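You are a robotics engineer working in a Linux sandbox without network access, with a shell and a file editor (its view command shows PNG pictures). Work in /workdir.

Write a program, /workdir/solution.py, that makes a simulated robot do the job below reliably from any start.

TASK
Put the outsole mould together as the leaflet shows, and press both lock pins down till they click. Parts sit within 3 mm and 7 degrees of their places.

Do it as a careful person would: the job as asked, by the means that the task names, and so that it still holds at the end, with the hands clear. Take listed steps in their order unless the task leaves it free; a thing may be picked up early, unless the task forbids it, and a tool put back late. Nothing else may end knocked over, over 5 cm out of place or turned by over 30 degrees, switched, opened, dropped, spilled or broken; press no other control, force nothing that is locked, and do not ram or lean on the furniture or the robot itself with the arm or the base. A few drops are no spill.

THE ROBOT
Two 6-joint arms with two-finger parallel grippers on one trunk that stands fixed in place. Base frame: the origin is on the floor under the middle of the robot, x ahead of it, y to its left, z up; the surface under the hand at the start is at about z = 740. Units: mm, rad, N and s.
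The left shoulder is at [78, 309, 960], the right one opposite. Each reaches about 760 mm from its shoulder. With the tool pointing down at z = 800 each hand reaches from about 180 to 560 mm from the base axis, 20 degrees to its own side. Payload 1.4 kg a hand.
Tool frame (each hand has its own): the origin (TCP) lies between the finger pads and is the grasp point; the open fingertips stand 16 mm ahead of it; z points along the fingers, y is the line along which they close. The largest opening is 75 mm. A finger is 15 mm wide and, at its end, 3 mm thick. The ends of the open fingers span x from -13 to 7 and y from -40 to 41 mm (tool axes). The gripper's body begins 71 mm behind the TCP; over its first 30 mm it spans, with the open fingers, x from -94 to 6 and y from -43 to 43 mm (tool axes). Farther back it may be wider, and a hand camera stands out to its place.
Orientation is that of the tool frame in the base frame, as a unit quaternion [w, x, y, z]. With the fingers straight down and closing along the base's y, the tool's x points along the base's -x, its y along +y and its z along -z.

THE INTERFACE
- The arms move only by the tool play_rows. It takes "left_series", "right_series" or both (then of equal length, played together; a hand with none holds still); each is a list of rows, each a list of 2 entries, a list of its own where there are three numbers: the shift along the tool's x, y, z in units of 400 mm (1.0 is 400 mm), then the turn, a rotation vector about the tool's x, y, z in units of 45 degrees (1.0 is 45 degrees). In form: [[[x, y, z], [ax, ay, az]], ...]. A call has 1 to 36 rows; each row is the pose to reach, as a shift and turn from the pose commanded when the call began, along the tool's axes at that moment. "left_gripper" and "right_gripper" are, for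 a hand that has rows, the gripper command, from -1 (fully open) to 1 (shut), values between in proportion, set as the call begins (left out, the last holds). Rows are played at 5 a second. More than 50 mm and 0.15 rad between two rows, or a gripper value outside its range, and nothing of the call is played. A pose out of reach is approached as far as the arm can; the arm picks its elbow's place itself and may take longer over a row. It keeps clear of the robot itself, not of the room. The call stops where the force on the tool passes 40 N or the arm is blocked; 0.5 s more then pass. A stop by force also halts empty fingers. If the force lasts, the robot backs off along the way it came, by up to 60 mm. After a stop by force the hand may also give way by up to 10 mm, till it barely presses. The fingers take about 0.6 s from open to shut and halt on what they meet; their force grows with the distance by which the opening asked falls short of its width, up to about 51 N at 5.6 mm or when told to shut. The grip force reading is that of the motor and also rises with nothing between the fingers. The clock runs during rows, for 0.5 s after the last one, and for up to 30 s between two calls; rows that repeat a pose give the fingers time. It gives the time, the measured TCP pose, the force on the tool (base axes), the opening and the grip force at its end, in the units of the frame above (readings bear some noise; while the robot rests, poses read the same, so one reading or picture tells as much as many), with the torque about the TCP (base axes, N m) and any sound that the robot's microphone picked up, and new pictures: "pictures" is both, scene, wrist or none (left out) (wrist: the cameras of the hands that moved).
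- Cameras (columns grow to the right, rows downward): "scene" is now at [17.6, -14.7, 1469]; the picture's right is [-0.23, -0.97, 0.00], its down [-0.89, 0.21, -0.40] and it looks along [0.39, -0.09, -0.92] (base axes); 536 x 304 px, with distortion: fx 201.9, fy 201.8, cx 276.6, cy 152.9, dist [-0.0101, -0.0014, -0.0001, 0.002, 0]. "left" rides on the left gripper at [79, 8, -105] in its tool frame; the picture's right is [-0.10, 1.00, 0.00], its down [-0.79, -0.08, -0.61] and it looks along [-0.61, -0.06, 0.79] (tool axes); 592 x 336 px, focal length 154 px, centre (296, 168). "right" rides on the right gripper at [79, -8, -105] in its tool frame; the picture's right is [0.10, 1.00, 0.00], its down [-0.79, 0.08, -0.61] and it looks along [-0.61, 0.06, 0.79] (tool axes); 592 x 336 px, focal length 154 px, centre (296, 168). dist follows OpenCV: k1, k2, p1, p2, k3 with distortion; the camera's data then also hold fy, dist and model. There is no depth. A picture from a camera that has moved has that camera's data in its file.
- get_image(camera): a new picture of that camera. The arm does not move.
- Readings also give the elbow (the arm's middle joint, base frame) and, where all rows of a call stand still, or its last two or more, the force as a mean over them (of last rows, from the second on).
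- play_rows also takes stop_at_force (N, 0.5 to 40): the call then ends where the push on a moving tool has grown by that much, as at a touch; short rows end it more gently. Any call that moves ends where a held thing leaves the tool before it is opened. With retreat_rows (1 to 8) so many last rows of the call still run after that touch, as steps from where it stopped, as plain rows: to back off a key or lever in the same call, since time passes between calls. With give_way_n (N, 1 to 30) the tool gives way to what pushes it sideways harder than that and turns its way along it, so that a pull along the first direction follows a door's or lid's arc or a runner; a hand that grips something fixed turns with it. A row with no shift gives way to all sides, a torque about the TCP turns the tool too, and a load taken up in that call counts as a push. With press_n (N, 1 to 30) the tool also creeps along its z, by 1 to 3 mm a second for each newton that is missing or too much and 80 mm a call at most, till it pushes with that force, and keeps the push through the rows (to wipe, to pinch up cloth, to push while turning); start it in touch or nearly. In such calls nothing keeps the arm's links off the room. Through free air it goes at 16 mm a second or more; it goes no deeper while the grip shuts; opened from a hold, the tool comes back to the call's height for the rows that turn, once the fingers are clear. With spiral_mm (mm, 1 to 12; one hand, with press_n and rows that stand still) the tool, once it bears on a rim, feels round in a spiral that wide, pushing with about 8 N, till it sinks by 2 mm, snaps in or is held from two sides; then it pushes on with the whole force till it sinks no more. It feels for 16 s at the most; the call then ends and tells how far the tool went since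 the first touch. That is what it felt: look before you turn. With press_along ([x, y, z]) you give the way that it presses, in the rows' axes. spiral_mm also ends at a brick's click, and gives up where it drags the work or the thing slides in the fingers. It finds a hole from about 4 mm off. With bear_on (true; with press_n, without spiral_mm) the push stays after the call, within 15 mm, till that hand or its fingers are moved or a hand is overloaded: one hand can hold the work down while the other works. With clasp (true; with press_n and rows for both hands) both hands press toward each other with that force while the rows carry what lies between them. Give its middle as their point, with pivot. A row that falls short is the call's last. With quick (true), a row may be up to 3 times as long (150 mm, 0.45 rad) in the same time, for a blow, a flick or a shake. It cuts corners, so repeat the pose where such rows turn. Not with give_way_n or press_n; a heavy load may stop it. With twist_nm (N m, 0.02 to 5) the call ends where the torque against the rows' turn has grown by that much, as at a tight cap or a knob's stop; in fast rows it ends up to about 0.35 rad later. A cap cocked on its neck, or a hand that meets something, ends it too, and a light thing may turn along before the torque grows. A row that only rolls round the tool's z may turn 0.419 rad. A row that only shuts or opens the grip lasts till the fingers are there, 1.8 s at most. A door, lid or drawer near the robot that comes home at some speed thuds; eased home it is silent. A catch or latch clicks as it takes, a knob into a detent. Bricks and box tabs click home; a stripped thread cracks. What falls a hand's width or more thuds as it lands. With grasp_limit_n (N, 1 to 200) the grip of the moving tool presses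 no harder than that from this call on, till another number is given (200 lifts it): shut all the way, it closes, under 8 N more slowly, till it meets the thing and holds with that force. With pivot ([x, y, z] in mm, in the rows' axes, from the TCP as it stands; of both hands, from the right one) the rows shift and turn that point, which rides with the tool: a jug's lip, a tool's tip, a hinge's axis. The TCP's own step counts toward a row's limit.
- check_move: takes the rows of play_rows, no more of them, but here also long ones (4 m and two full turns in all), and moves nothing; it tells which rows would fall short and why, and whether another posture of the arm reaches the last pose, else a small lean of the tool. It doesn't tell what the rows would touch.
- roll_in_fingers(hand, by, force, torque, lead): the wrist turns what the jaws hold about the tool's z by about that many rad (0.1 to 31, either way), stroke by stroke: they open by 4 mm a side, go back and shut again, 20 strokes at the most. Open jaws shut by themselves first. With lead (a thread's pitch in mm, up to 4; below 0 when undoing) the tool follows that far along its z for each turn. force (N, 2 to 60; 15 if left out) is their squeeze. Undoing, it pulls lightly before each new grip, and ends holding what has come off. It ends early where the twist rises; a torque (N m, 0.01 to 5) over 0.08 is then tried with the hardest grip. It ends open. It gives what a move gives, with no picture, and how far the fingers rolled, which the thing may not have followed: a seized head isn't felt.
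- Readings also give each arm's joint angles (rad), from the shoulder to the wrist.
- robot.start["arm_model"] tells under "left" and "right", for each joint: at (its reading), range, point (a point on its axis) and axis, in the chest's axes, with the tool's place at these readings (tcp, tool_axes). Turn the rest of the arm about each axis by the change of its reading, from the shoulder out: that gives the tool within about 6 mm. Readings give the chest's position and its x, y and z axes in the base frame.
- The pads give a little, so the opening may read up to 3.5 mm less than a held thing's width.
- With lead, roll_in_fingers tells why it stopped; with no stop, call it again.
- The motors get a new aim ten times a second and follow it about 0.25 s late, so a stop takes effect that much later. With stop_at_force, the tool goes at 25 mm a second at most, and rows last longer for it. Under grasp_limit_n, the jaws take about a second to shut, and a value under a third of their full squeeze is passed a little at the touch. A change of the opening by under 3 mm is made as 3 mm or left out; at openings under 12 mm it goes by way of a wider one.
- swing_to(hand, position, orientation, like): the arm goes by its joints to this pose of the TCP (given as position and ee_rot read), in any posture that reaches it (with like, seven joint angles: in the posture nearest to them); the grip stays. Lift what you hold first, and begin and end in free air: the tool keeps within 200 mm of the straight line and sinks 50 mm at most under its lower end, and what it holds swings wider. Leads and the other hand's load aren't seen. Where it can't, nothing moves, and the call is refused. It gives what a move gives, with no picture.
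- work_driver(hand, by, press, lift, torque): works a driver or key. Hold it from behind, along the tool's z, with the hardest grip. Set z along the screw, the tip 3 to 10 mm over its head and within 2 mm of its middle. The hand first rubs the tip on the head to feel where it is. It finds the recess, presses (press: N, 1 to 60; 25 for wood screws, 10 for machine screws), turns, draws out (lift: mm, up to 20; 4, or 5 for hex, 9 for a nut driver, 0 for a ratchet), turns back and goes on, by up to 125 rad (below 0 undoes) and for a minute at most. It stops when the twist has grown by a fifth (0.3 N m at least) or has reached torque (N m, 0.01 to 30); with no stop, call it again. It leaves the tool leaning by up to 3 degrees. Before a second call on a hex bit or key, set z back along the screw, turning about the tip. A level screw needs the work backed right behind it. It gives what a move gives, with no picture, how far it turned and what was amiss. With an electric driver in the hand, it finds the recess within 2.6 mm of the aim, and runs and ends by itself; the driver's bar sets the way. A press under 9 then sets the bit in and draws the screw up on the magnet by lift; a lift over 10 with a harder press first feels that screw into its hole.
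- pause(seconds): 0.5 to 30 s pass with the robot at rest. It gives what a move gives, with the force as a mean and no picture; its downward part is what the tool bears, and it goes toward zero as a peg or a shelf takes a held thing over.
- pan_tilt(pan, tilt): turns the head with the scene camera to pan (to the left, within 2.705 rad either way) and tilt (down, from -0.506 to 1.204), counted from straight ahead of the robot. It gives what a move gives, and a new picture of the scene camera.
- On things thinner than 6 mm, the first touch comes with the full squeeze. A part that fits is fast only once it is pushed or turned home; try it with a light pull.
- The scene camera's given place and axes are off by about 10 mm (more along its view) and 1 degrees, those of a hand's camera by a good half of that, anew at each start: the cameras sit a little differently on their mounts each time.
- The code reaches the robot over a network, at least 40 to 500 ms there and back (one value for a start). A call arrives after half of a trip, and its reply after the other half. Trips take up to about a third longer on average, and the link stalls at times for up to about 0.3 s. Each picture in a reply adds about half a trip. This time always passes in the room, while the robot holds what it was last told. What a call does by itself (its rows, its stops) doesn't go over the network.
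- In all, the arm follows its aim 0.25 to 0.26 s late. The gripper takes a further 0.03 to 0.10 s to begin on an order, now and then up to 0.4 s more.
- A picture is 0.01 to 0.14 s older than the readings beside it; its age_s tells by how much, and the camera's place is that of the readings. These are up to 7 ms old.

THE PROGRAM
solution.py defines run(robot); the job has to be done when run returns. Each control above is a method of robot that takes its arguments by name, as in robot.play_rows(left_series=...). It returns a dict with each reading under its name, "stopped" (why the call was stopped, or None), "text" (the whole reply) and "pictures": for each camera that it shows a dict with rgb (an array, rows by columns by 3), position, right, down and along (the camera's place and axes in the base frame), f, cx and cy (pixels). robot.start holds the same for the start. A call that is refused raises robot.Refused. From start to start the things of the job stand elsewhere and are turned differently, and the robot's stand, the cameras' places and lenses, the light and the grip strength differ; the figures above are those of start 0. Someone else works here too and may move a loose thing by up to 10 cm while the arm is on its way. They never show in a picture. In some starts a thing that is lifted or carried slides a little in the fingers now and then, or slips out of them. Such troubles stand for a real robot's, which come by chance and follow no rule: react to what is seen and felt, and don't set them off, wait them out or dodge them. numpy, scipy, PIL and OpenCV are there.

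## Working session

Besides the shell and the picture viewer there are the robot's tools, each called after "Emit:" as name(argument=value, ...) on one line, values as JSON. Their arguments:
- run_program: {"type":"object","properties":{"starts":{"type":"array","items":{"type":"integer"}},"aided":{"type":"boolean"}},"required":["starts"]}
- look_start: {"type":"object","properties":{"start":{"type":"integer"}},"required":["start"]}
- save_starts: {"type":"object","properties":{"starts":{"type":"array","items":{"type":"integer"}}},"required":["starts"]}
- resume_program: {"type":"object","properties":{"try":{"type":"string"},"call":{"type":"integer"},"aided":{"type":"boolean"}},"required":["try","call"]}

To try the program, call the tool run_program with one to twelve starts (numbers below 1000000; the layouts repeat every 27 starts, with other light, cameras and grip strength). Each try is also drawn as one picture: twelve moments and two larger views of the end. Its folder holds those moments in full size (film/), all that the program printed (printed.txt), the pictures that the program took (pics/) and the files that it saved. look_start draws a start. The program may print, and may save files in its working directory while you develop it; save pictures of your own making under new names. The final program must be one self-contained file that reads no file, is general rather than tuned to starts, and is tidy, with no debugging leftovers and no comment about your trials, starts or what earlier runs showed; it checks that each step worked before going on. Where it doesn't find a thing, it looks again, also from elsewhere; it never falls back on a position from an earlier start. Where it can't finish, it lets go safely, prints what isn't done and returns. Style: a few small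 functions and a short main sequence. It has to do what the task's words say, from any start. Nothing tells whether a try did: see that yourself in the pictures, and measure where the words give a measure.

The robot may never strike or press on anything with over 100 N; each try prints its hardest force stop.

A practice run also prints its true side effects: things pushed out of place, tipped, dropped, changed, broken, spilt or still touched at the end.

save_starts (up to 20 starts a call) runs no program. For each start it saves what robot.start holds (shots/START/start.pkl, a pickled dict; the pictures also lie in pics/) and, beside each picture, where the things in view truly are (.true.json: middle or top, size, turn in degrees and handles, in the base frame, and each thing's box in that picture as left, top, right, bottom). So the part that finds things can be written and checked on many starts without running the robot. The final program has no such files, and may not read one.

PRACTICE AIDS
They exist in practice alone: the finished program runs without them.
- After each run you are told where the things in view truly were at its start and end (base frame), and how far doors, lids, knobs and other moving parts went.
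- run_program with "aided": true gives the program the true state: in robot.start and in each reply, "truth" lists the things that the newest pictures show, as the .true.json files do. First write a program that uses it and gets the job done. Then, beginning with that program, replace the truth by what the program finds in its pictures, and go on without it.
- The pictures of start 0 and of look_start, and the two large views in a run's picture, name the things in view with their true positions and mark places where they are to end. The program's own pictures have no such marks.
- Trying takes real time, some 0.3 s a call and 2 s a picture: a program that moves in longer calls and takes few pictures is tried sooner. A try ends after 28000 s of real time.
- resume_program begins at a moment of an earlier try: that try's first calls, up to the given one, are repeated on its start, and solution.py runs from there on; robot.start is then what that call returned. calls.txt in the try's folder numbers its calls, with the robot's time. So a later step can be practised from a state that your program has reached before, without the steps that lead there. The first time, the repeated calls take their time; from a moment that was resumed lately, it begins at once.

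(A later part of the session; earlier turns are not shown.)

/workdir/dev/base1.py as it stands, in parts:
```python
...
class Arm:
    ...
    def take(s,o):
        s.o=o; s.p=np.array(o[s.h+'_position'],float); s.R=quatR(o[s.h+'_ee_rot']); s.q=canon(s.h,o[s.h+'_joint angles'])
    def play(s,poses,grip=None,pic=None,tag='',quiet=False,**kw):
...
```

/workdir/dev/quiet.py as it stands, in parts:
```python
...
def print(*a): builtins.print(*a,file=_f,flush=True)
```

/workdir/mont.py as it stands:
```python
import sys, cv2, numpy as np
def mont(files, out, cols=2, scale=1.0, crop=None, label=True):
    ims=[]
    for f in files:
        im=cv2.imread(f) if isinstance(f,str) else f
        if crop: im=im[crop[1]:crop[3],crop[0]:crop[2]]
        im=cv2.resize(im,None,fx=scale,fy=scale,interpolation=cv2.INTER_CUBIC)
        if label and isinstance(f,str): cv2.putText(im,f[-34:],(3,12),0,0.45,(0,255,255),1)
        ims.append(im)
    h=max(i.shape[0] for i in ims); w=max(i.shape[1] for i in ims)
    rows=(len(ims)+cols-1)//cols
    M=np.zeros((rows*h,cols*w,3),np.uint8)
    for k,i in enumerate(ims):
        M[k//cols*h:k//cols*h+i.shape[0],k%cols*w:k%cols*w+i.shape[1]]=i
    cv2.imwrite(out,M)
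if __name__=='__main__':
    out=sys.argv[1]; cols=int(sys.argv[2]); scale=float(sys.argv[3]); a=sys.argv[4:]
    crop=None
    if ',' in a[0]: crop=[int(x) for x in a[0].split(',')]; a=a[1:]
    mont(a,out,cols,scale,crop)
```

```bash
mkdir -p /workdir/src; cd /workdir; cat > src/10_geometry.py <<'E'
"""Assembles the outsole mould as its leaflet shows and presses both lock pins home.

All places are in the mould's frame: the origin lies on the table under the middle of the base,
x runs from heel to toe, y away from the robot and z up. Units are mm and rad.

The hand cameras are the only measure of place. Known shapes are fitted to the edges in every
picture, and one Kalman filter keeps both the parts' poses and the errors of each arm.
"""
import math

import cv2
import numpy as np
from scipy.interpolate import CubicSpline
from scipy.spatial.transform import Rotation

DEG = math.pi / 180
UP = np.array([0.0, 0.0, 1.0])
norm = np.linalg.norm


class Trouble(Exception):
    """A step did not work."""


# ---------------------------------------------------------------- geometry

def rot_x(a):
    c, s = math.cos(a), math.sin(a)
    return np.array([[1, 0, 0], [0, c, -s], [0, s, c]])


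def rot_y(a):
    c, s = math.cos(a), math.sin(a)
    return np.array([[c, 0, s], [0, 1, 0], [-s, 0, c]])


def rot_z(a):
    c, s = math.cos(a), math.sin(a)
    return np.array([[c, -s, 0], [s, c, 0], [0, 0, 1]])


def rotation(vector):
    return cv2.Rodrigues(np.array(vector, float))[0]


def rotation_vector(matrix):
    return Rotation.from_matrix(matrix).as_rotvec()


def pose(place=(0, 0, 0), axes=np.eye(3)):
    matrix = np.eye(4)
    matrix[:3, :3], matrix[:3, 3] = axes, place
    return matrix


def inverse(matrix):
    return pose(-matrix[:3, :3].T @ matrix[:3, 3], matrix[:3, :3].T)


def moved(matrix, points):
    return np.asarray(points) @ matrix[:3, :3].T + matrix[:3, 3]


def nudged(matrix, twist):
    """The pose shifted by twist[:3] and turned about its own origin by twist[3:]."""
    return pose(matrix[:3, 3] + twist[:3], rotation(twist[3:]) @ matrix[:3, :3])


def twist_between(start, end):
    return np.r_[end[:3, 3] - start[:3, 3], rotation_vector(end[:3, :3] @ start[:3, :3].T)]


def raised(matrix, height):
    return pose(UP * height) @ matrix


def heading(matrix, axis=0):
    return math.atan2(matrix[1, axis], matrix[0, axis])


def wrapped(angle):
    return (angle + math.pi) % (2 * math.pi) - math.pi


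def unit(vectors):
    return vectors / np.maximum(norm(vectors, axis=-1, keepdims=True), 1e-9)


def hand_axes(yaw, pitch):
    """Fingers down, closing level, and leaning by pitch towards the heading yaw."""
    return rot_z(yaw) @ rot_y(-pitch) @ np.diag([-1.0, 1.0, -1.0])


# ---------------------------------------------------------------- arm kinematics

JOINTS = [(rot_z, 2, (20, 0, 0)), (rot_y, 1, (0, 0, 264)), (rot_y, 1, (245, 0, 60)),
          (rot_y, 1, (74, 0, 0)), (rot_z, 2, (35.3, 0, 0)), (rot_x, 0, (131, 0, -44))]
FLANGE = rot_y(90 * DEG)
JOINT_LOW = np.array([-2.5, -1.535, -1.535, -1.535, -1.535, -2.059])
JOINT_HIGH = np.array([2.5, 2.059, 1.483, 1.535, 1.535, 2.059])


def chain(angles):
    """The tool's pose from the shoulder, and each joint's axis and a point on it."""
    place, axes, pivots, spindles = np.zeros(3), np.eye(3), [], []
    for angle, (turn, axis, link) in zip(angles, JOINTS):
        pivots.append(place)
        spindles.append(axes[:, axis])
        axes = axes @ turn(angle)
        place = place + axes @ link
    return pose(place, axes @ FLANGE), np.array(spindles), np.array(pivots)


def jacobian(angles):
    tool, spindles, pivots = chain(angles)
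    return np.vstack([np.cross(spindles, tool[:3, 3] - pivots).T, spindles.T])


def joint_angles(tool):
    """The joint angles for a tool pose given from the shoulder, or None if it is too far."""
    wrist = tool[:3, 3] - tool[:3, :3] @ (44, 0, 166.3)
    swing = math.atan2(wrist[1], wrist[0])
    axes = rot_z(-swing) @ tool[:3, :3] @ FLANGE.T
    dip = math.atan2(-axes[2, 0], axes[0, 0])
    out, up = math.hypot(*wrist[:2]) - 20 - 74 * math.cos(dip), wrist[2] + 74 * math.sin(dip)
    forearm = math.hypot(245, 60)
    cosine = (out ** 2 + up ** 2 - 264 ** 2 - forearm ** 2) / (2 * 264 * forearm)
    if abs(cosine) > 0.985:
        return None
    bend = math.acos(cosine)
    shoulder = math.atan2(out, up) - math.atan2(forearm * math.sin(bend), 264 + forearm * cosine)
    elbow = bend - math.atan2(245, 60)
    return np.array([swing, shoulder, elbow, dip - shoulder - elbow,
                     math.asin(max(-1, min(1, axes[1, 0]))), math.atan2(-axes[1, 2], axes[1, 1])])


def gravity_torques(angles):
    """Roughly what the arm's own weight asks of each joint, in N m."""
    tool, spindles, pivots = chain(angles)
    centres = np.vstack([(pivots[1:4] + pivots[2:5]) / 2, pivots[4], moved(tool, (-35, 0, -90))])
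    weights = np.array([14.4, 9.6, 4.6, 3.9, 7.8])[:, None] * -UP / 1000
    return np.array([0] + [np.cross(centres[j - 1:] - pivots[j], weights[j - 1:]).sum(0) @ spindles[j]
                           for j in range(1, 6)])
E
cat > src/20_shapes.py <<'E'


# ---------------------------------------------------------------- shapes

def circle(radius, x=0.0, y=0.0):
    angles = np.linspace(0, 2 * math.pi, int(12 + 1.5 * radius), endpoint=False)
    radius /= math.cos(angles[1] / 2)
    return np.c_[x + radius * np.cos(angles), y + radius * np.sin(angles)]


def rectangle(length, width, x=0.0, y=0.0):
    return np.array([[-1, -1], [1, -1], [1, 1], [-1, 1]]) * (length / 2, width / 2) + (x, y)


def subdivided(outline, step):
    ends = np.roll(outline, -1, 0)
    return np.vstack([np.linspace(a, b, int(norm(b - a) / step) + 1, endpoint=False)
                      for a, b in zip(outline, ends)])


class Prism:
    """An upright slab: a counter-clockwise outline with holes, between two heights.

    tone names its colour, and shows tells whether its whole silhouette or only its top stands out.
    """

    def __init__(self, outline, bottom, top, tone, holes=(), shows='silhouette'):
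        self.outline = subdivided(outline, 5)
        self.holes = [subdivided(hole[::-1], 5) for hole in holes]
        self.bottom, self.top, self.tone, self.shows = bottom, top, tone, shows
        self.corner = outline.min(0) - 4
        solid = np.zeros(np.ceil((outline.max(0) + 4 - self.corner) * 4).astype(int)[::-1], np.uint8)
        loops = [np.round((loop - self.corner) * 64).astype(np.int32) for loop in [outline, *holes]]
        cv2.fillPoly(solid, loops, 1, shift=4)
        self.field = (cv2.distanceTransform(1 - solid, cv2.DIST_L2, 5)
                      - cv2.distanceTransform(solid, cv2.DIST_L2, 5)) / 4

    def distance(self, points):
        """How far the points lie outside the slab; below zero inside it."""
        cells = (points[..., :2] - self.corner) * 4
        inside = np.clip(cells, 0, np.array(self.field.shape[::-1]) - 1)
        column, row = np.moveaxis(np.round(inside).astype(int), -1, 0)
        beside = self.field[row, column] + norm(cells - inside, axis=-1) / 4
        over = np.maximum(points[..., 2] - self.top, self.bottom - points[..., 2])
        return np.where(np.minimum(beside, over) > 0, np.hypot(beside, over), np.maximum(beside, over))

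    def hides(self, points, eye):
        """Which of the points this slab hides from the eye."""
        rays = eye - points
        low = np.r_[self.outline.min(0), self.bottom]
        high = np.r_[self.outline.max(0), self.top]
        crossings = (np.array([low, high])[:, None] - points) / np.where(np.abs(rays) < 1e-6, 1e-6, rays)
        enter, leave = np.maximum(crossings.min(0).max(1), 0), np.minimum(crossings.max(0).min(1), 1)
        hidden = enter < leave
        steps = np.linspace(enter[hidden], leave[hidden], 14)[1:-1, :, None]
        hidden[hidden] = (self.distance(points[hidden] + steps * rays[hidden]) < -0.7).any(0)
        return hidden

    def edges(self, eye):
        """Points on the edges that the eye may see, with each edge's direction and outer side."""
        found = []
        for loop in [self.outline] + self.holes * int(eye[2] > self.top):
            ends = np.roll(loop, -1, 0)
            middles, along = (loop + ends) / 2, np.c_[unit(ends - loop), np.zeros(len(loop))]
            outward = np.cross(along, UP)
            facing = ((eye[:2] - middles) * outward[:, :2]).sum(1) > 0
            top = np.hstack([middles, np.full((len(loop), 1), self.top), along, outward])
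            if loop is not self.outline:
                found.append(np.c_[top, np.ones(len(top))])
                continue
            if self.shows == 'top':
                rim = top[np.full(len(top), eye[2] > self.top)]
            else:
                top[:, 8] = 1
                bottom = np.hstack([middles, np.full((len(loop), 1), self.bottom), along, outward - UP])
                corners = np.flatnonzero(facing != np.roll(facing, 1))
                sides = [[*loop[k], z, *UP, *(outward[k] + outward[k - 1])] for k in corners
                         for z in np.arange(self.bottom + 1.5, self.top - 1, 3)]
                rim = np.vstack([top[facing != (eye[2] > self.top)], bottom[facing != (eye[2] < self.bottom)],
                                 np.reshape(sides, (-1, 9))])
            found.append(np.c_[rim, np.zeros(len(rim))])
        return np.vstack(found)


SOLE = np.array([
    (-75.8, 0), (-74.5, -7.5), (-70, -14.7), (-61.7, -20), (-50, -22.2), (-35, -21.8), (-20, -21.2),
    (-5, -22.3), (10, -25.8), (25, -29.7), (38, -30.8), (50, -30), (60, -27), (70, -19), (74.7, -10.8),
    (75.8, -3.3), (74.7, 4), (70, 13), (60, 22), (50, 27), (40, 29.5), (30, 30.3), (18.3, 29.7),
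    (5, 27.3), (-10, 24.3), (-25, 23), (-35, 22.4), (-45, 22.6), (-55, 21.8), (-63.3, 18.8), (-70, 14.2),
    (-74.2, 7.5)])


def sole(grown):
    """The pocket's outline, grown by a margin."""
    loop = np.vstack([SOLE, SOLE[0]])
    lengths = np.r_[0, np.cumsum(norm(np.diff(loop, axis=0), axis=1))]
    curve = CubicSpline(lengths, loop, bc_type='periodic')
    steps = np.linspace(0, lengths[-1], 110, endpoint=False)
    return curve(steps) + grown * unit(curve(steps, 1))[:, ::-1] * (1, -1)


def cut(outline, start, end):
    """The part of an outline between two values of x."""
    for limit, side in ((start, 1), (end, -1)):
        kept = []
        for a, b in zip(outline, np.roll(outline, -1, 0)):
            if side * (a[0] - limit) >= 0:
                kept.append(a)
            if (a[0] - limit) * (b[0] - limit) < 0:
                kept.append(a + (b - a) * (limit - a[0]) / (b[0] - a[0]))
        outline = np.array(kept)
    return outline


def eared_sole():
    """The outline of frame and lid: the sole with an ear for the pins at each end."""
    rim, ear = sole(7.6), 12
    angles = np.linspace(-90, 90, 11) * DEG
    tip = np.c_[120 + ear * np.cos(angles), ear * np.sin(angles)]
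    near = cut(rim[:, ::-1], -99, -ear)[:, ::-1]
    far = cut(rim[:, ::-1], ear, 99)[:, ::-1]
    near, far = np.roll(near, -near[:, 0].argmin(), 0), np.roll(far, -far[:, 0].argmax(), 0)
    return np.vstack([near, tip, far, -tip])


def plate(start, end, holes=()):
    outline = cut(sole(-0.8), start, end)
    return Prism(outline - ((start + end) / 2, 0), 0, 14, 'green', holes)


BASE_TOP, POCKET_FLOOR = 24, 20
GUIDE_X, LOCK_X, STAMP_X = 95, 120, -10.5
PIN_HOLES = [circle(radius, side * x) for radius, x in ((5, GUIDE_X), (4, LOCK_X)) for side in (-1, 1)]
SHAPES = {
    'base': [Prism(rectangle(300, 120), POCKET_FLOOR, BASE_TOP, 'pale', PIN_HOLES + [sole(0)], 'top'),
             Prism(rectangle(300, 120), 0, POCKET_FLOOR, None, PIN_HOLES + [circle(6.3, STAMP_X)])],
    'stamp': [Prism(circle(6), 0, 21, 'yellow')],
    'heel': [plate(-75, -30), Prism(circle(3), 14, 24, None)],
    'arch': [plate(-29.5, 7.5, [circle(6.5)])],
    'ball': [plate(8, 42)],
    'toe': [plate(42.5, 75)],
    'filler': [Prism(circle(12), 0, 10, 'brown', [circle(3.5)])],
    'frame': [Prism(eared_sole(), 0, 22, 'pale', PIN_HOLES + [sole(0)], 'top')],
    'lid': [Prism(eared_sole(), 0, 8, 'pale', PIN_HOLES, 'top'), Prism(rectangle(36, 14, 3), 8, 30, 'dark')],
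    'rack': [Prism(rectangle(290, 30), 0, 34, 'brown')],
    'guide pin': [Prism(circle(5), 0, 56, 'pale')],
    'vent': [Prism(circle(6.5), 8, 20, 'brown')],
    'bush': [Prism(circle(12), 8, 26, 'yellow')],
    'lock pin': [Prism(circle(10), 40, 60, 'red'), Prism(circle(3.7), 0, 40, 'pale')],
}
E
cat > src/30_vision.py <<'E'


# ---------------------------------------------------------------- pictures

FINGER_RIDGE = np.array([(7, 1.2, 14), (7, 6, -14), (7, 24, -52)])
FINGER_BACK = np.array([(0.5, 0, 16), (-40, 0, -38)])


def finger_points(points, width, side):
    return (np.asarray(points, float) + (0, width / 2, 0)) * (1, side, 1)


def ramp(values, low, high):
    return np.clip((values - low) / (high - low), 0, 1).astype(np.float32)


def sampled(image, pixels):
    pixels = np.float32(pixels)
    return cv2.remap(image, pixels[..., 0], pixels[..., 1], cv2.INTER_CUBIC, borderMode=cv2.BORDER_REPLICATE)


class View:
    """A picture from a hand's camera, with its colours judged against the table's."""

    def __init__(self, arm, picture):
        self.arm, self.focal = arm, picture['f']
        self.centre = np.array([picture['cx'], picture['cy']]) - 0.5
        self.rgb = cv2.GaussianBlur(np.float32(picture['rgb']), (0, 0), 0.6)
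        self.size = np.array(self.rgb.shape[1::-1])
        self.place()
        logs = np.log(self.rgb + 6)
        colour = np.dstack([logs[..., 0] - logs[..., 1], logs[..., 1] - logs[..., 2], logs[..., 1]])
        warm, yellow, light = np.moveaxis(colour - self.table_colour(colour), -1, 0)
        lit = ramp(light, -2.0, -1.4)
        self.tones = {
            'green': ramp(-warm, 0.15, 0.45),
            'pale': ramp(-yellow - warm, 0.08, 0.25) * ramp(warm, -0.4, -0.25) * lit,
            'yellow': ramp(yellow, 0.15, 0.5) * ramp(yellow - warm, 0, 0.25),
            'brown': ramp(warm, 0.08, 0.25) * ramp(yellow, 0, 0.12),
            'red': ramp(warm - yellow, 0.4, 0.9),
            'dark': 1 - ramp(light, -1.3, -0.6)}

    def place(self):
        """Takes over the filter's present idea of the camera's pose."""
        self.tool, self.mount = self.arm.tool(), self.arm.mount()
        self.camera = self.tool @ self.mount
        self.scale = self.focal * (1 + self.arm.errors['focal'][0])
        mask = np.zeros(self.size[::-1], np.uint8)
        corners = [self.pixels(moved(self.tool, finger_points(
            [*FINGER_RIDGE, (9, 24, -72), (-45, 0, -60), *FINGER_BACK[::-1]], self.arm.width, side)))
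            for side in (-1, 1)]
        body = self.pixels(moved(self.tool, [(7, -52, -56), (7, 52, -56), (25, 62, -95), (25, -62, -95)]))
        for polygon in corners + [body]:
            cv2.fillPoly(mask, [np.int32(np.round(polygon))], 1)
        self.open = cv2.dilate(mask, np.ones((7, 7), np.uint8)) == 0

    def table_colour(self, colour):
        """The commonest colour where the table should be; its hue is kept from picture to picture."""
        rows, columns = np.mgrid[4:self.size[1]:6, 4:self.size[0]:6]
        spots = self.on_level(np.dstack([columns, rows]), 0)
        seen = colour[rows, columns][self.open[rows, columns] & (np.abs(spots[..., 0] + 80) < 450)
                                     & (np.abs(spots[..., 1] + 40) < 190)]
        hue = self.arm.table_hue
        if hue is None:
            hue = np.median(seen[seen[:, 2] > np.percentile(seen[:, 2], 40), :2], 0)
        alike = seen[norm(seen[:, :2] - hue, axis=1) < 0.08]
        if len(alike) > 150:
            self.arm.table_hue = np.median(alike[:, :2], 0)
            self.arm.table_light = np.percentile(alike[:, 2], 65)
        return np.float32([*self.arm.table_hue, self.arm.table_light])

    def pixels(self, points):
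        local = moved(inverse(self.camera), points)
        return local[..., :2] / np.maximum(local[..., 2:], 1) * self.scale + self.centre

    def on_level(self, pixels, height):
        """Where the rays through the pixels meet the level plane at this height."""
        rays = np.concatenate([(pixels - self.centre) / self.scale, np.ones_like(pixels[..., :1])], -1)
        rays = rays @ self.camera[:3, :3].T
        return self.camera[:3, 3] + rays * (height - self.camera[2, 3]) / np.minimum(rays[..., 2:], -0.01)

    def inside(self, pixels):
        return ((pixels > 3) & (pixels < self.size - 4)).all(-1)

    def shows(self, points):
        """Which points lie in the picture and are not behind the gripper."""
        pixels = self.pixels(points)
        shown = self.inside(pixels)
        shown[shown] = self.open[tuple(np.int32(np.round(pixels[shown])).T[::-1])]
        return shown

    def edge_offsets(self, pixels, normals, tone, spread):
        """How far along each normal the likeliest edge lies, and how clear it is (0 to 1).

        tone is the colour expected on the inner side, or None for an edge of any colours.
        """
        reach = min(2.5 * spread.max() + 1, 16)
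        steps = np.arange(-reach - 2, reach + 2.01, 0.5)
        lines = pixels[:, None] + normals[:, None] * steps[:, None]
        colours = sampled(self.rgb, lines)
        rise = norm(colours[:, 2:] - colours[:, :-2], axis=2)
        level = (norm(colours[:, :-6], axis=2) + norm(colours[:, 6:], axis=2)) / 2 + 30
        before, here, after = rise[:, 1:-3], rise[:, 2:-2], rise[:, 3:-1]
        clear = ramp(here / level, 0.02, 0.16) * (here >= before) * (here > after)
        if tone:
            tones = sampled(self.tones[tone], lines)
            clear = clear * ramp(tones[:, :-6] - tones[:, 6:], -0.05 if tone == 'pale' else 0.05, 0.4)
        steps = steps[3:-3]
        best = (clear * np.sqrt(here) * np.exp(-0.5 * (steps / spread[:, None]) ** 2)).argmax(1)
        before, here, after, clear = (a[np.arange(len(best)), best] for a in (before, here, after, clear))
        fine = 0.25 * (before - after) / np.minimum(before - 2 * here + after, -1e-6)
        return steps[best] + np.clip(fine, -0.5, 0.5), clear * (np.abs(steps[best]) < 2.5 * spread + 1)

    def plan_view(self, tone, middle, radius, height, step):
        """A tone on a level square seen from above: 1 where it is, -1 where not, 0 where unseen."""
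        offsets = np.arange(-round(radius / step), round(radius / step) + 1) * step
        points = np.stack(np.broadcast_arrays(middle[0] + offsets, middle[1] + offsets[:, None], height), -1)
        return (2 * sampled(self.tones[tone], self.pixels(points)) - 1) * self.shows(points)

    def stencil(self, prism, where, height, radius, step):
        """Weights that add up to 1 over a plan view in which just this prism stands out."""
        side = 2 * round(radius / step) + 1
        eye, mask = self.camera[:3, 3], np.zeros((side, side), np.uint8)

        def cells(loop, z):
            points = moved(where, np.c_[loop, np.full(len(loop), z)])
            flat = eye + (points - eye) * (height - eye[2]) / np.minimum(points[:, 2:] - eye[2], -5)
            return np.int32(np.round(((flat[:, :2] - where[:2, 3]) / step + side // 2) * 16))

        top = cells(prism.outline, prism.top)
        if prism.shows == 'top':
            cv2.fillPoly(mask, [top] + [cells(hole, prism.top) for hole in prism.holes
                                        if prism.bottom == 0], 1, shift=4)
        else:
            bottom = cells(prism.outline, prism.bottom)
            for share in np.linspace(0, 1, 7):
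                cv2.fillPoly(mask, [np.int32(top + share * (bottom - top))], 1, shift=4)
        brush = cv2.getStructuringElement(cv2.MORPH_ELLIPSE, (7, 7))
        outer, inner = cv2.dilate(mask, brush) - mask, mask - cv2.erode(mask, brush, iterations=2)
        return np.float32(inner / max(inner.sum(), 1) - outer / max(outer.sum(), 1)) / 2

    def search(self, prisms, guess, radius, turns):
        """The best match for each turn about the vertical within a radius of a guess, best first."""
        prisms = [prism for prism in prisms if prism.tone]
        size = max(norm(np.c_[p.outline, np.full(len(p.outline), p.top)], axis=1).max() for p in prisms)
        step = 2.0 if size > 100 else 1.0
        height = moved(guess, UP * prisms[0].top)[2]
        margin = size + 15
        views = [self.plan_view(prism.tone, guess[:2, 3], round(radius / step) * step + margin, height, step)
                 for prism in prisms]
        found = []
        for turn in turns:
            where = nudged(guess, np.r_[0, 0, 0, 0, 0, turn])
            scores = sum(share * cv2.matchTemplate(view, self.stencil(prism, where, height, margin, step),
                                                   cv2.TM_CCORR)
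                         for share, prism, view in zip((1,) if len(prisms) == 1 else (0.7, 0.3), prisms, views))
            _, score, _, cell = cv2.minMaxLoc(scores)
            found.append((score, pose([*(np.array(cell) - len(scores) // 2) * step, 0]) @ where))
        return sorted(found, key=lambda match: -match[0])
E
cat > src/40_filter.py <<'E'


# ---------------------------------------------------------------- what is where

ARM_ERRORS = {
    'stand': np.array([2, 2, 2, 0.2 * DEG, 0.2 * DEG, 0.1 * DEG]),
    'offset': np.array([1.5, 2, 2, 2.5, 2.5, 2.5]) * DEG,
    'sag': np.array([0.01, 0.15, 0.3, 0.8, 0.8, 0.8]) * DEG,
    'play': np.array([0.2, 0.05, 0.05, 0.1, 0.1, 0.1]) * DEG,
    'lash': np.array([0.01, 0.01, 0.01, 0.2, 0.2, 0.2]) * DEG,
    'wobble': np.array([0.15, 0.12, 0.12, 0.2, 0.2, 0.2]) * DEG,
    'mount': np.array([6, 6, 8, 0.6 * DEG, 0.6 * DEG, 0.6 * DEG]),
    'focal': np.array([0.005])}
TABLE_HEIGHT = 740


class ArmModel:
    """Where an arm's tool and camera truly are, given its joint readings."""

    def __init__(self, name, reading):
        self.name, self.side = name, 1 if name == 'left' else -1
        self.shoulder = pose((60, 300 * self.side, 960))
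        self.stand = pose((0, -520, -TABLE_HEIGHT), rot_z(90 * DEG)) @ self.shoulder
        self.errors = {key: np.zeros(len(spread)) for key, spread in ARM_ERRORS.items()}
        self.table_hue = self.table_light = self.angles = None
        self.direction, self.travel = np.zeros(6), np.zeros(6)
        self.read(reading)

    def read(self, reading):
        j, mirror = reading[self.name + '_joint angles'], -self.side
        angles = np.array([mirror * j[0], j[1], j[3] - 90 * DEG, j[4], mirror * (90 * DEG - j[5]), mirror * j[6]])
        if self.angles is not None:
            self.direction = np.clip(self.direction + (angles - self.angles) / (0.2 * DEG), -1, 1)
            self.travel += np.abs(angles - self.angles)
        self.angles, self.width = angles, reading[self.name + '_width']

    def causes(self, angles):
        """What each kind of joint error is proportional to."""
        load = gravity_torques(angles)
        return {'offset': 1, 'sag': load, 'play': self.direction, 'lash': np.tanh(load / 0.08), 'wobble': 1}

    def bias(self, angles):
        return sum(self.errors[key] * cause for key, cause in self.causes(angles).items())

    def root(self):
        return nudged(self.stand, self.errors['stand'])

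    def tool(self, angles=None):
        angles = self.angles if angles is None else angles
        return self.root() @ chain(angles + self.bias(angles))[0]

    def mount(self):
        along, right = np.array([-0.609, -0.06 * self.side, 0.791]), np.array([-0.098 * self.side, 0.995, 0])
        axes = Rotation.from_matrix(np.c_[right, np.cross(along, right), along]).as_matrix()
        return nudged(pose((79.3, 7.8 * self.side, -105.4), axes), self.errors['mount'])


class Thing:
    """A part on the table or in the mould; while it is held, its pose is counted from the tool."""

    def __init__(self, name, where):
        self.name, self.prisms, self.pose, self.holder = name, SHAPES[name], where, None

    def where(self):
        return self.holder.tool() @ self.pose if self.holder else self.pose


class World:
    """A Kalman filter over the arms' errors and the things' poses, fed with edges in pictures."""

    def __init__(self, arms):
        self.arms, self.things, self.slots, self.covariance = arms, [], {}, np.zeros((0, 0))
        for arm in arms:
            for key, spread in ARM_ERRORS.items():
                self.doubt((arm, key), spread)
        self.base = self.add('base', pose(), np.zeros(6))

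    def doubt(self, key, spread, afresh=False):
        """Adds uncertainty to an entry of the filter, or starts the entry afresh."""
        if key not in self.slots:
            self.slots[key] = slice(len(self.covariance), len(self.covariance) + len(spread))
            self.covariance = np.pad(self.covariance, (0, len(spread)))
        slot = self.slots[key]
        if afresh:
            self.covariance[slot, :] = self.covariance[:, slot] = 0
        self.covariance[slot, slot] += np.diag(np.square(spread)) if np.ndim(spread) == 1 else spread @ spread.T

    def add(self, name, where, spread):
        self.things.append(Thing(name, where))
        self.doubt(self.things[-1], spread)
        return self.things[-1]

    def shift(self, change):
        for key, slot in self.slots.items():
            if isinstance(key, Thing):
                key.pose = nudged(key.pose, change[slot]) if change[slot].any() else key.pose
            else:
                key[0].errors[key[1]] += change[slot]

    def age(self, arm):
        """Lets the arm's wobble drift by as much as its joints have moved."""
        kept = np.exp(-0.03 - arm.travel.sum() / 2 - arm.travel / (0.05, 0.4, 0.4, 0.4, 0.2, 0.2))
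        slot = self.slots[arm, 'wobble']
        self.covariance[slot, :] *= kept[:, None]
        self.covariance[:, slot] *= kept
        arm.errors['wobble'] *= kept
        self.doubt((arm, 'wobble'), ARM_ERRORS['wobble'] * np.sqrt(1 - kept ** 2))
        arm.travel = np.zeros(6)

    def tool_rates(self, arm):
        """The tool's twist for each entry of the filter."""
        rates, root = np.zeros((6, len(self.covariance))), arm.root()
        joints = np.kron(np.eye(2), root[:3, :3]) @ jacobian(arm.angles + arm.bias(arm.angles))
        for key, cause in arm.causes(arm.angles).items():
            rates[:, self.slots[arm, key]] = joints * cause
        stand = np.eye(6)
        stand[:3, 3:] = np.cross(np.eye(3), arm.tool()[:3, 3] - root[:3, 3]).T
        rates[:, self.slots[arm, 'stand']] = stand
        return rates

    def visible_edges(self, view, thing):
        """Rows of point, direction and outer side for the thing's edges in view, and their tones."""
        where, eye = thing.where(), view.camera[:3, 3]
        rows, tones = [np.zeros((0, 9))], []
        for prism in thing.prisms:
            if prism.tone:
                edges = prism.edges(moved(inverse(where), eye))
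                rows.append(edges[:, :9])
                tones += ['' if hole else prism.tone for hole in edges[:, 9]]
        rows = np.vstack(rows).reshape(-1, 3, 3) @ where[:3, :3].T
        rows[:, 0] += where[:3, 3]
        seen = view.shows(rows[:, 0])
        for other in self.things:
            back = inverse(other.where())
            if other is thing or self.may_hide(other, rows[seen, 0], eye):
                for prism in other.prisms:
                    seen[seen] = ~prism.hides(moved(back, rows[seen, 0]), moved(back, eye))
        return rows[seen], np.array(tones, str)[seen]

    @staticmethod
    def may_hide(thing, points, eye):
        radius = max(np.abs(prism.outline).max() * 1.5 + prism.top for prism in thing.prisms)
        return (norm(np.cross(unit(points - eye), thing.where()[:3, 3] - eye), axis=1) < radius).any()

    @staticmethod
    def finger_edges(view):
        rows = []
        for side in (-1, 1):
            for line, outward in ((FINGER_RIDGE, (0.3, side, 0.5)), (FINGER_BACK, (-1, -side, 0.5)),
                                  ([FINGER_RIDGE[0] + (0, 0, 2), (7, 0, 16)], (1, 0, 1))):
                line = finger_points(line, view.arm.width, side)
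                for a, b in zip(line, line[1:]):
                    count = int(norm(b - a) / 4) + 2
                    rows += [(a + (b - a) * (k + 0.5) / count, unit(b - a), outward) for k in range(count)]
        rows = np.array(rows) @ view.tool[:3, :3].T
        rows[:, 0] += view.tool[:3, 3]
        return rows, np.full(len(rows), 'dark')

    def edge_rates(self, view, thing, rows):
        """Each edge's pixel and normal, and how far it moves for each entry of the filter."""
        points, along, outward = rows.transpose(1, 0, 2)
        arm, axes, rays = view.arm, view.camera[:3, :3], points - view.camera[:3, 3]
        planes = np.cross(along, rays)
        planes *= np.sign((planes * outward).sum(1))[:, None] / norm(planes @ axes[:, :2], axis=1)[:, None]
        pixels, normals = view.pixels(points), planes @ axes[:, :2]
        gain = planes * view.scale / (rays @ axes[:, 2:])

        def about(frame, local):
            rates = np.hstack([gain, np.cross(points - frame[:3, 3], gain)])
            return rates @ np.kron(np.eye(2), view.tool[:3, :3]) if local else rates

        held = thing is None or thing.holder is arm
        rates = np.zeros((len(points), len(self.covariance)))
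        if not held:
            rates -= about(view.tool, False) @ self.tool_rates(arm)
        if thing is not None:
            rates[:, self.slots[thing]] += about(thing.where(), held)
        rates[:, self.slots[arm, 'mount']] -= about(view.camera, True)
        rates[:, self.slots[arm, 'focal']] += ((pixels - view.centre) * normals).sum(1)[:, None]
        return pixels, normals, rates

    def measure(self, view, thing, covariance, narrowing):
        """Looks for a thing's edges near their expected places; None stands for the fingers."""
        rows, tones = self.visible_edges(view, thing) if thing else self.finger_edges(view)
        pixels, normals, rates = self.edge_rates(view, thing, rows)
        spread = np.clip(np.sqrt(np.abs((rates @ covariance * rates).sum(1))) * narrowing, 0.9, 6)
        offsets, clear = np.zeros((2, len(rows)))
        for tone in set(tones):
            k = tones == tone
            offsets[k], clear[k] = view.edge_offsets(pixels[k], normals[k], tone, spread[k])
        return rates, normals, offsets, clear, spread

    def observe(self, view, things, commit=True):
        """Fits the things to the picture and tells for each what share of its edges was found."""
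        prior, total = self.covariance, np.zeros(len(self.covariance))
        for narrowing in (1.3, 0.7, 0.35, 0.15, 0):
            measured = [self.measure(view, thing, prior, narrowing) for thing in things]
            step = np.zeros(len(prior))
            for round_ in range(3):
                weight, pull = np.zeros_like(prior), np.zeros(len(prior))
                for rates, normals, offsets, clear, spread in measured:
                    misfit = (offsets - rates @ step) / (spread * (1.5, 0.8, 0.6)[round_])
                    shares = clear / (1 + misfit ** 2) / spread * min(2, 120 / (len(clear) + 1))
                    both = np.c_[rates, normals, np.ones(len(clear)), offsets]
                    sums = both.T @ (both * shares[:, None])
                    own = slice(len(prior), -1)
                    sums -= sums[:, own] @ np.linalg.solve(sums[own, own] + np.diag([40, 40, 6]), sums[own])
                    weight += sums[:len(prior), :len(prior)]
                    pull += sums[:len(prior), -1]
                posterior = np.linalg.solve(np.eye(len(prior)) + prior @ weight, prior)
                step = posterior @ (pull + weight @ total) - total
            self.shift(step)
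            total += step
            view.place()
        if commit:
            self.covariance = (posterior + posterior.T) / 2
        return [float((clear * (np.abs(offsets - rates @ step) < 1)).sum() / max(len(clear), 8))
                for rates, _, offsets, clear, _ in measured]
E
cat > core.py <<'E'
import glob,pickle,sys,time
for f in sorted(glob.glob('/workdir/src/*.py')): exec(compile(open(f).read(),f,'exec'))
from mont import mont
np.set_printoptions(precision=2,suppress=True,linewidth=190)
def drawview(world,view,things,scale=2,gain=1.3,meas=False):
    im=cv2.resize(np.clip(view.rgb[...,::-1]*gain,0,255).astype(np.uint8),None,fx=scale,fy=scale,interpolation=cv2.INTER_CUBIC)
    for t in things:
        rows,tones=world.visible_edges(view,t) if t else world.finger_edges(view)
        if not len(rows): continue
        px=view.pixels(rows[:,0]); r,n,o,c,s=world.measure(view,t,world.covariance,0)
        for (x,y),oo,cc in zip(px,o,c):
            cv2.circle(im,(int(((x+.5)*scale-.5)*16),int(((y+.5)*scale-.5)*16)),12,(0,255,0) if cc>.3 and abs(oo)<1 else (0,0,255),-1,cv2.LINE_AA,4)
    return im
def robot2world(B): return pose((0,0,-740),rot_z(90*DEG))@pose((-B[0],-B[1],0))
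E
cat > t1.py <<'E'
from core import *
ims=[]
for s in (0,3,8,13):
    L=pickle.load(open(f'runs/010_start{s}/log.pkl','rb')); B=L[-1]['B']
    arms={h:ArmModel(h,L[0]) for h in('left','right')}
    for a in arms.values(): a.stand=robot2world(B)@a.shoulder
    for h,k in (('left',0),('left',2),('right',1)):
        o=[o for o in L if o.get('tag')=='survey' and o['hand']==h][k]; a=arms[h]; a.read(o)
        v=View(a,o['pictures'][h]); t=v.tones
        im=np.dstack([t['pale'],t['green'],t['red']])+np.dstack([0*t['pale'],t['yellow'],t['yellow']])+t['brown'][...,None]*[.1,.25,.5]+t['dark'][...,None]*.2
        im[~v.open]*=.5
        if k!=2: ims+=[v.rgb[:250,:,::-1].astype(np.uint8),np.clip(im[:250]*255,0,255).astype(np.uint8)]
        print(s,h,a.table_hue,a.table_light)
mont(ims[:12],'v/a.png',2,1.2)
E
python3 t1.py
```

```text
0 left [0.07 0.19] 4.9781985
0 left [0.07 0.19] 4.8619986
0 right [0.12 0.2 ] 4.895232
3 left [0.05 0.15] 5.1208954
3 left [0.05 0.16] 4.961135
3 right [0.03 0.13] 4.897843
8 left [0.09 0.19] 4.912168
8 left [0.09 0.19] 4.900918
8 right [0.1 0.2] 4.8832655
13 left [0.1  0.18] 5.0035486
13 left [0.1  0.19] 4.8394313
13 right [0.12 0.2 ] 5.100854
```

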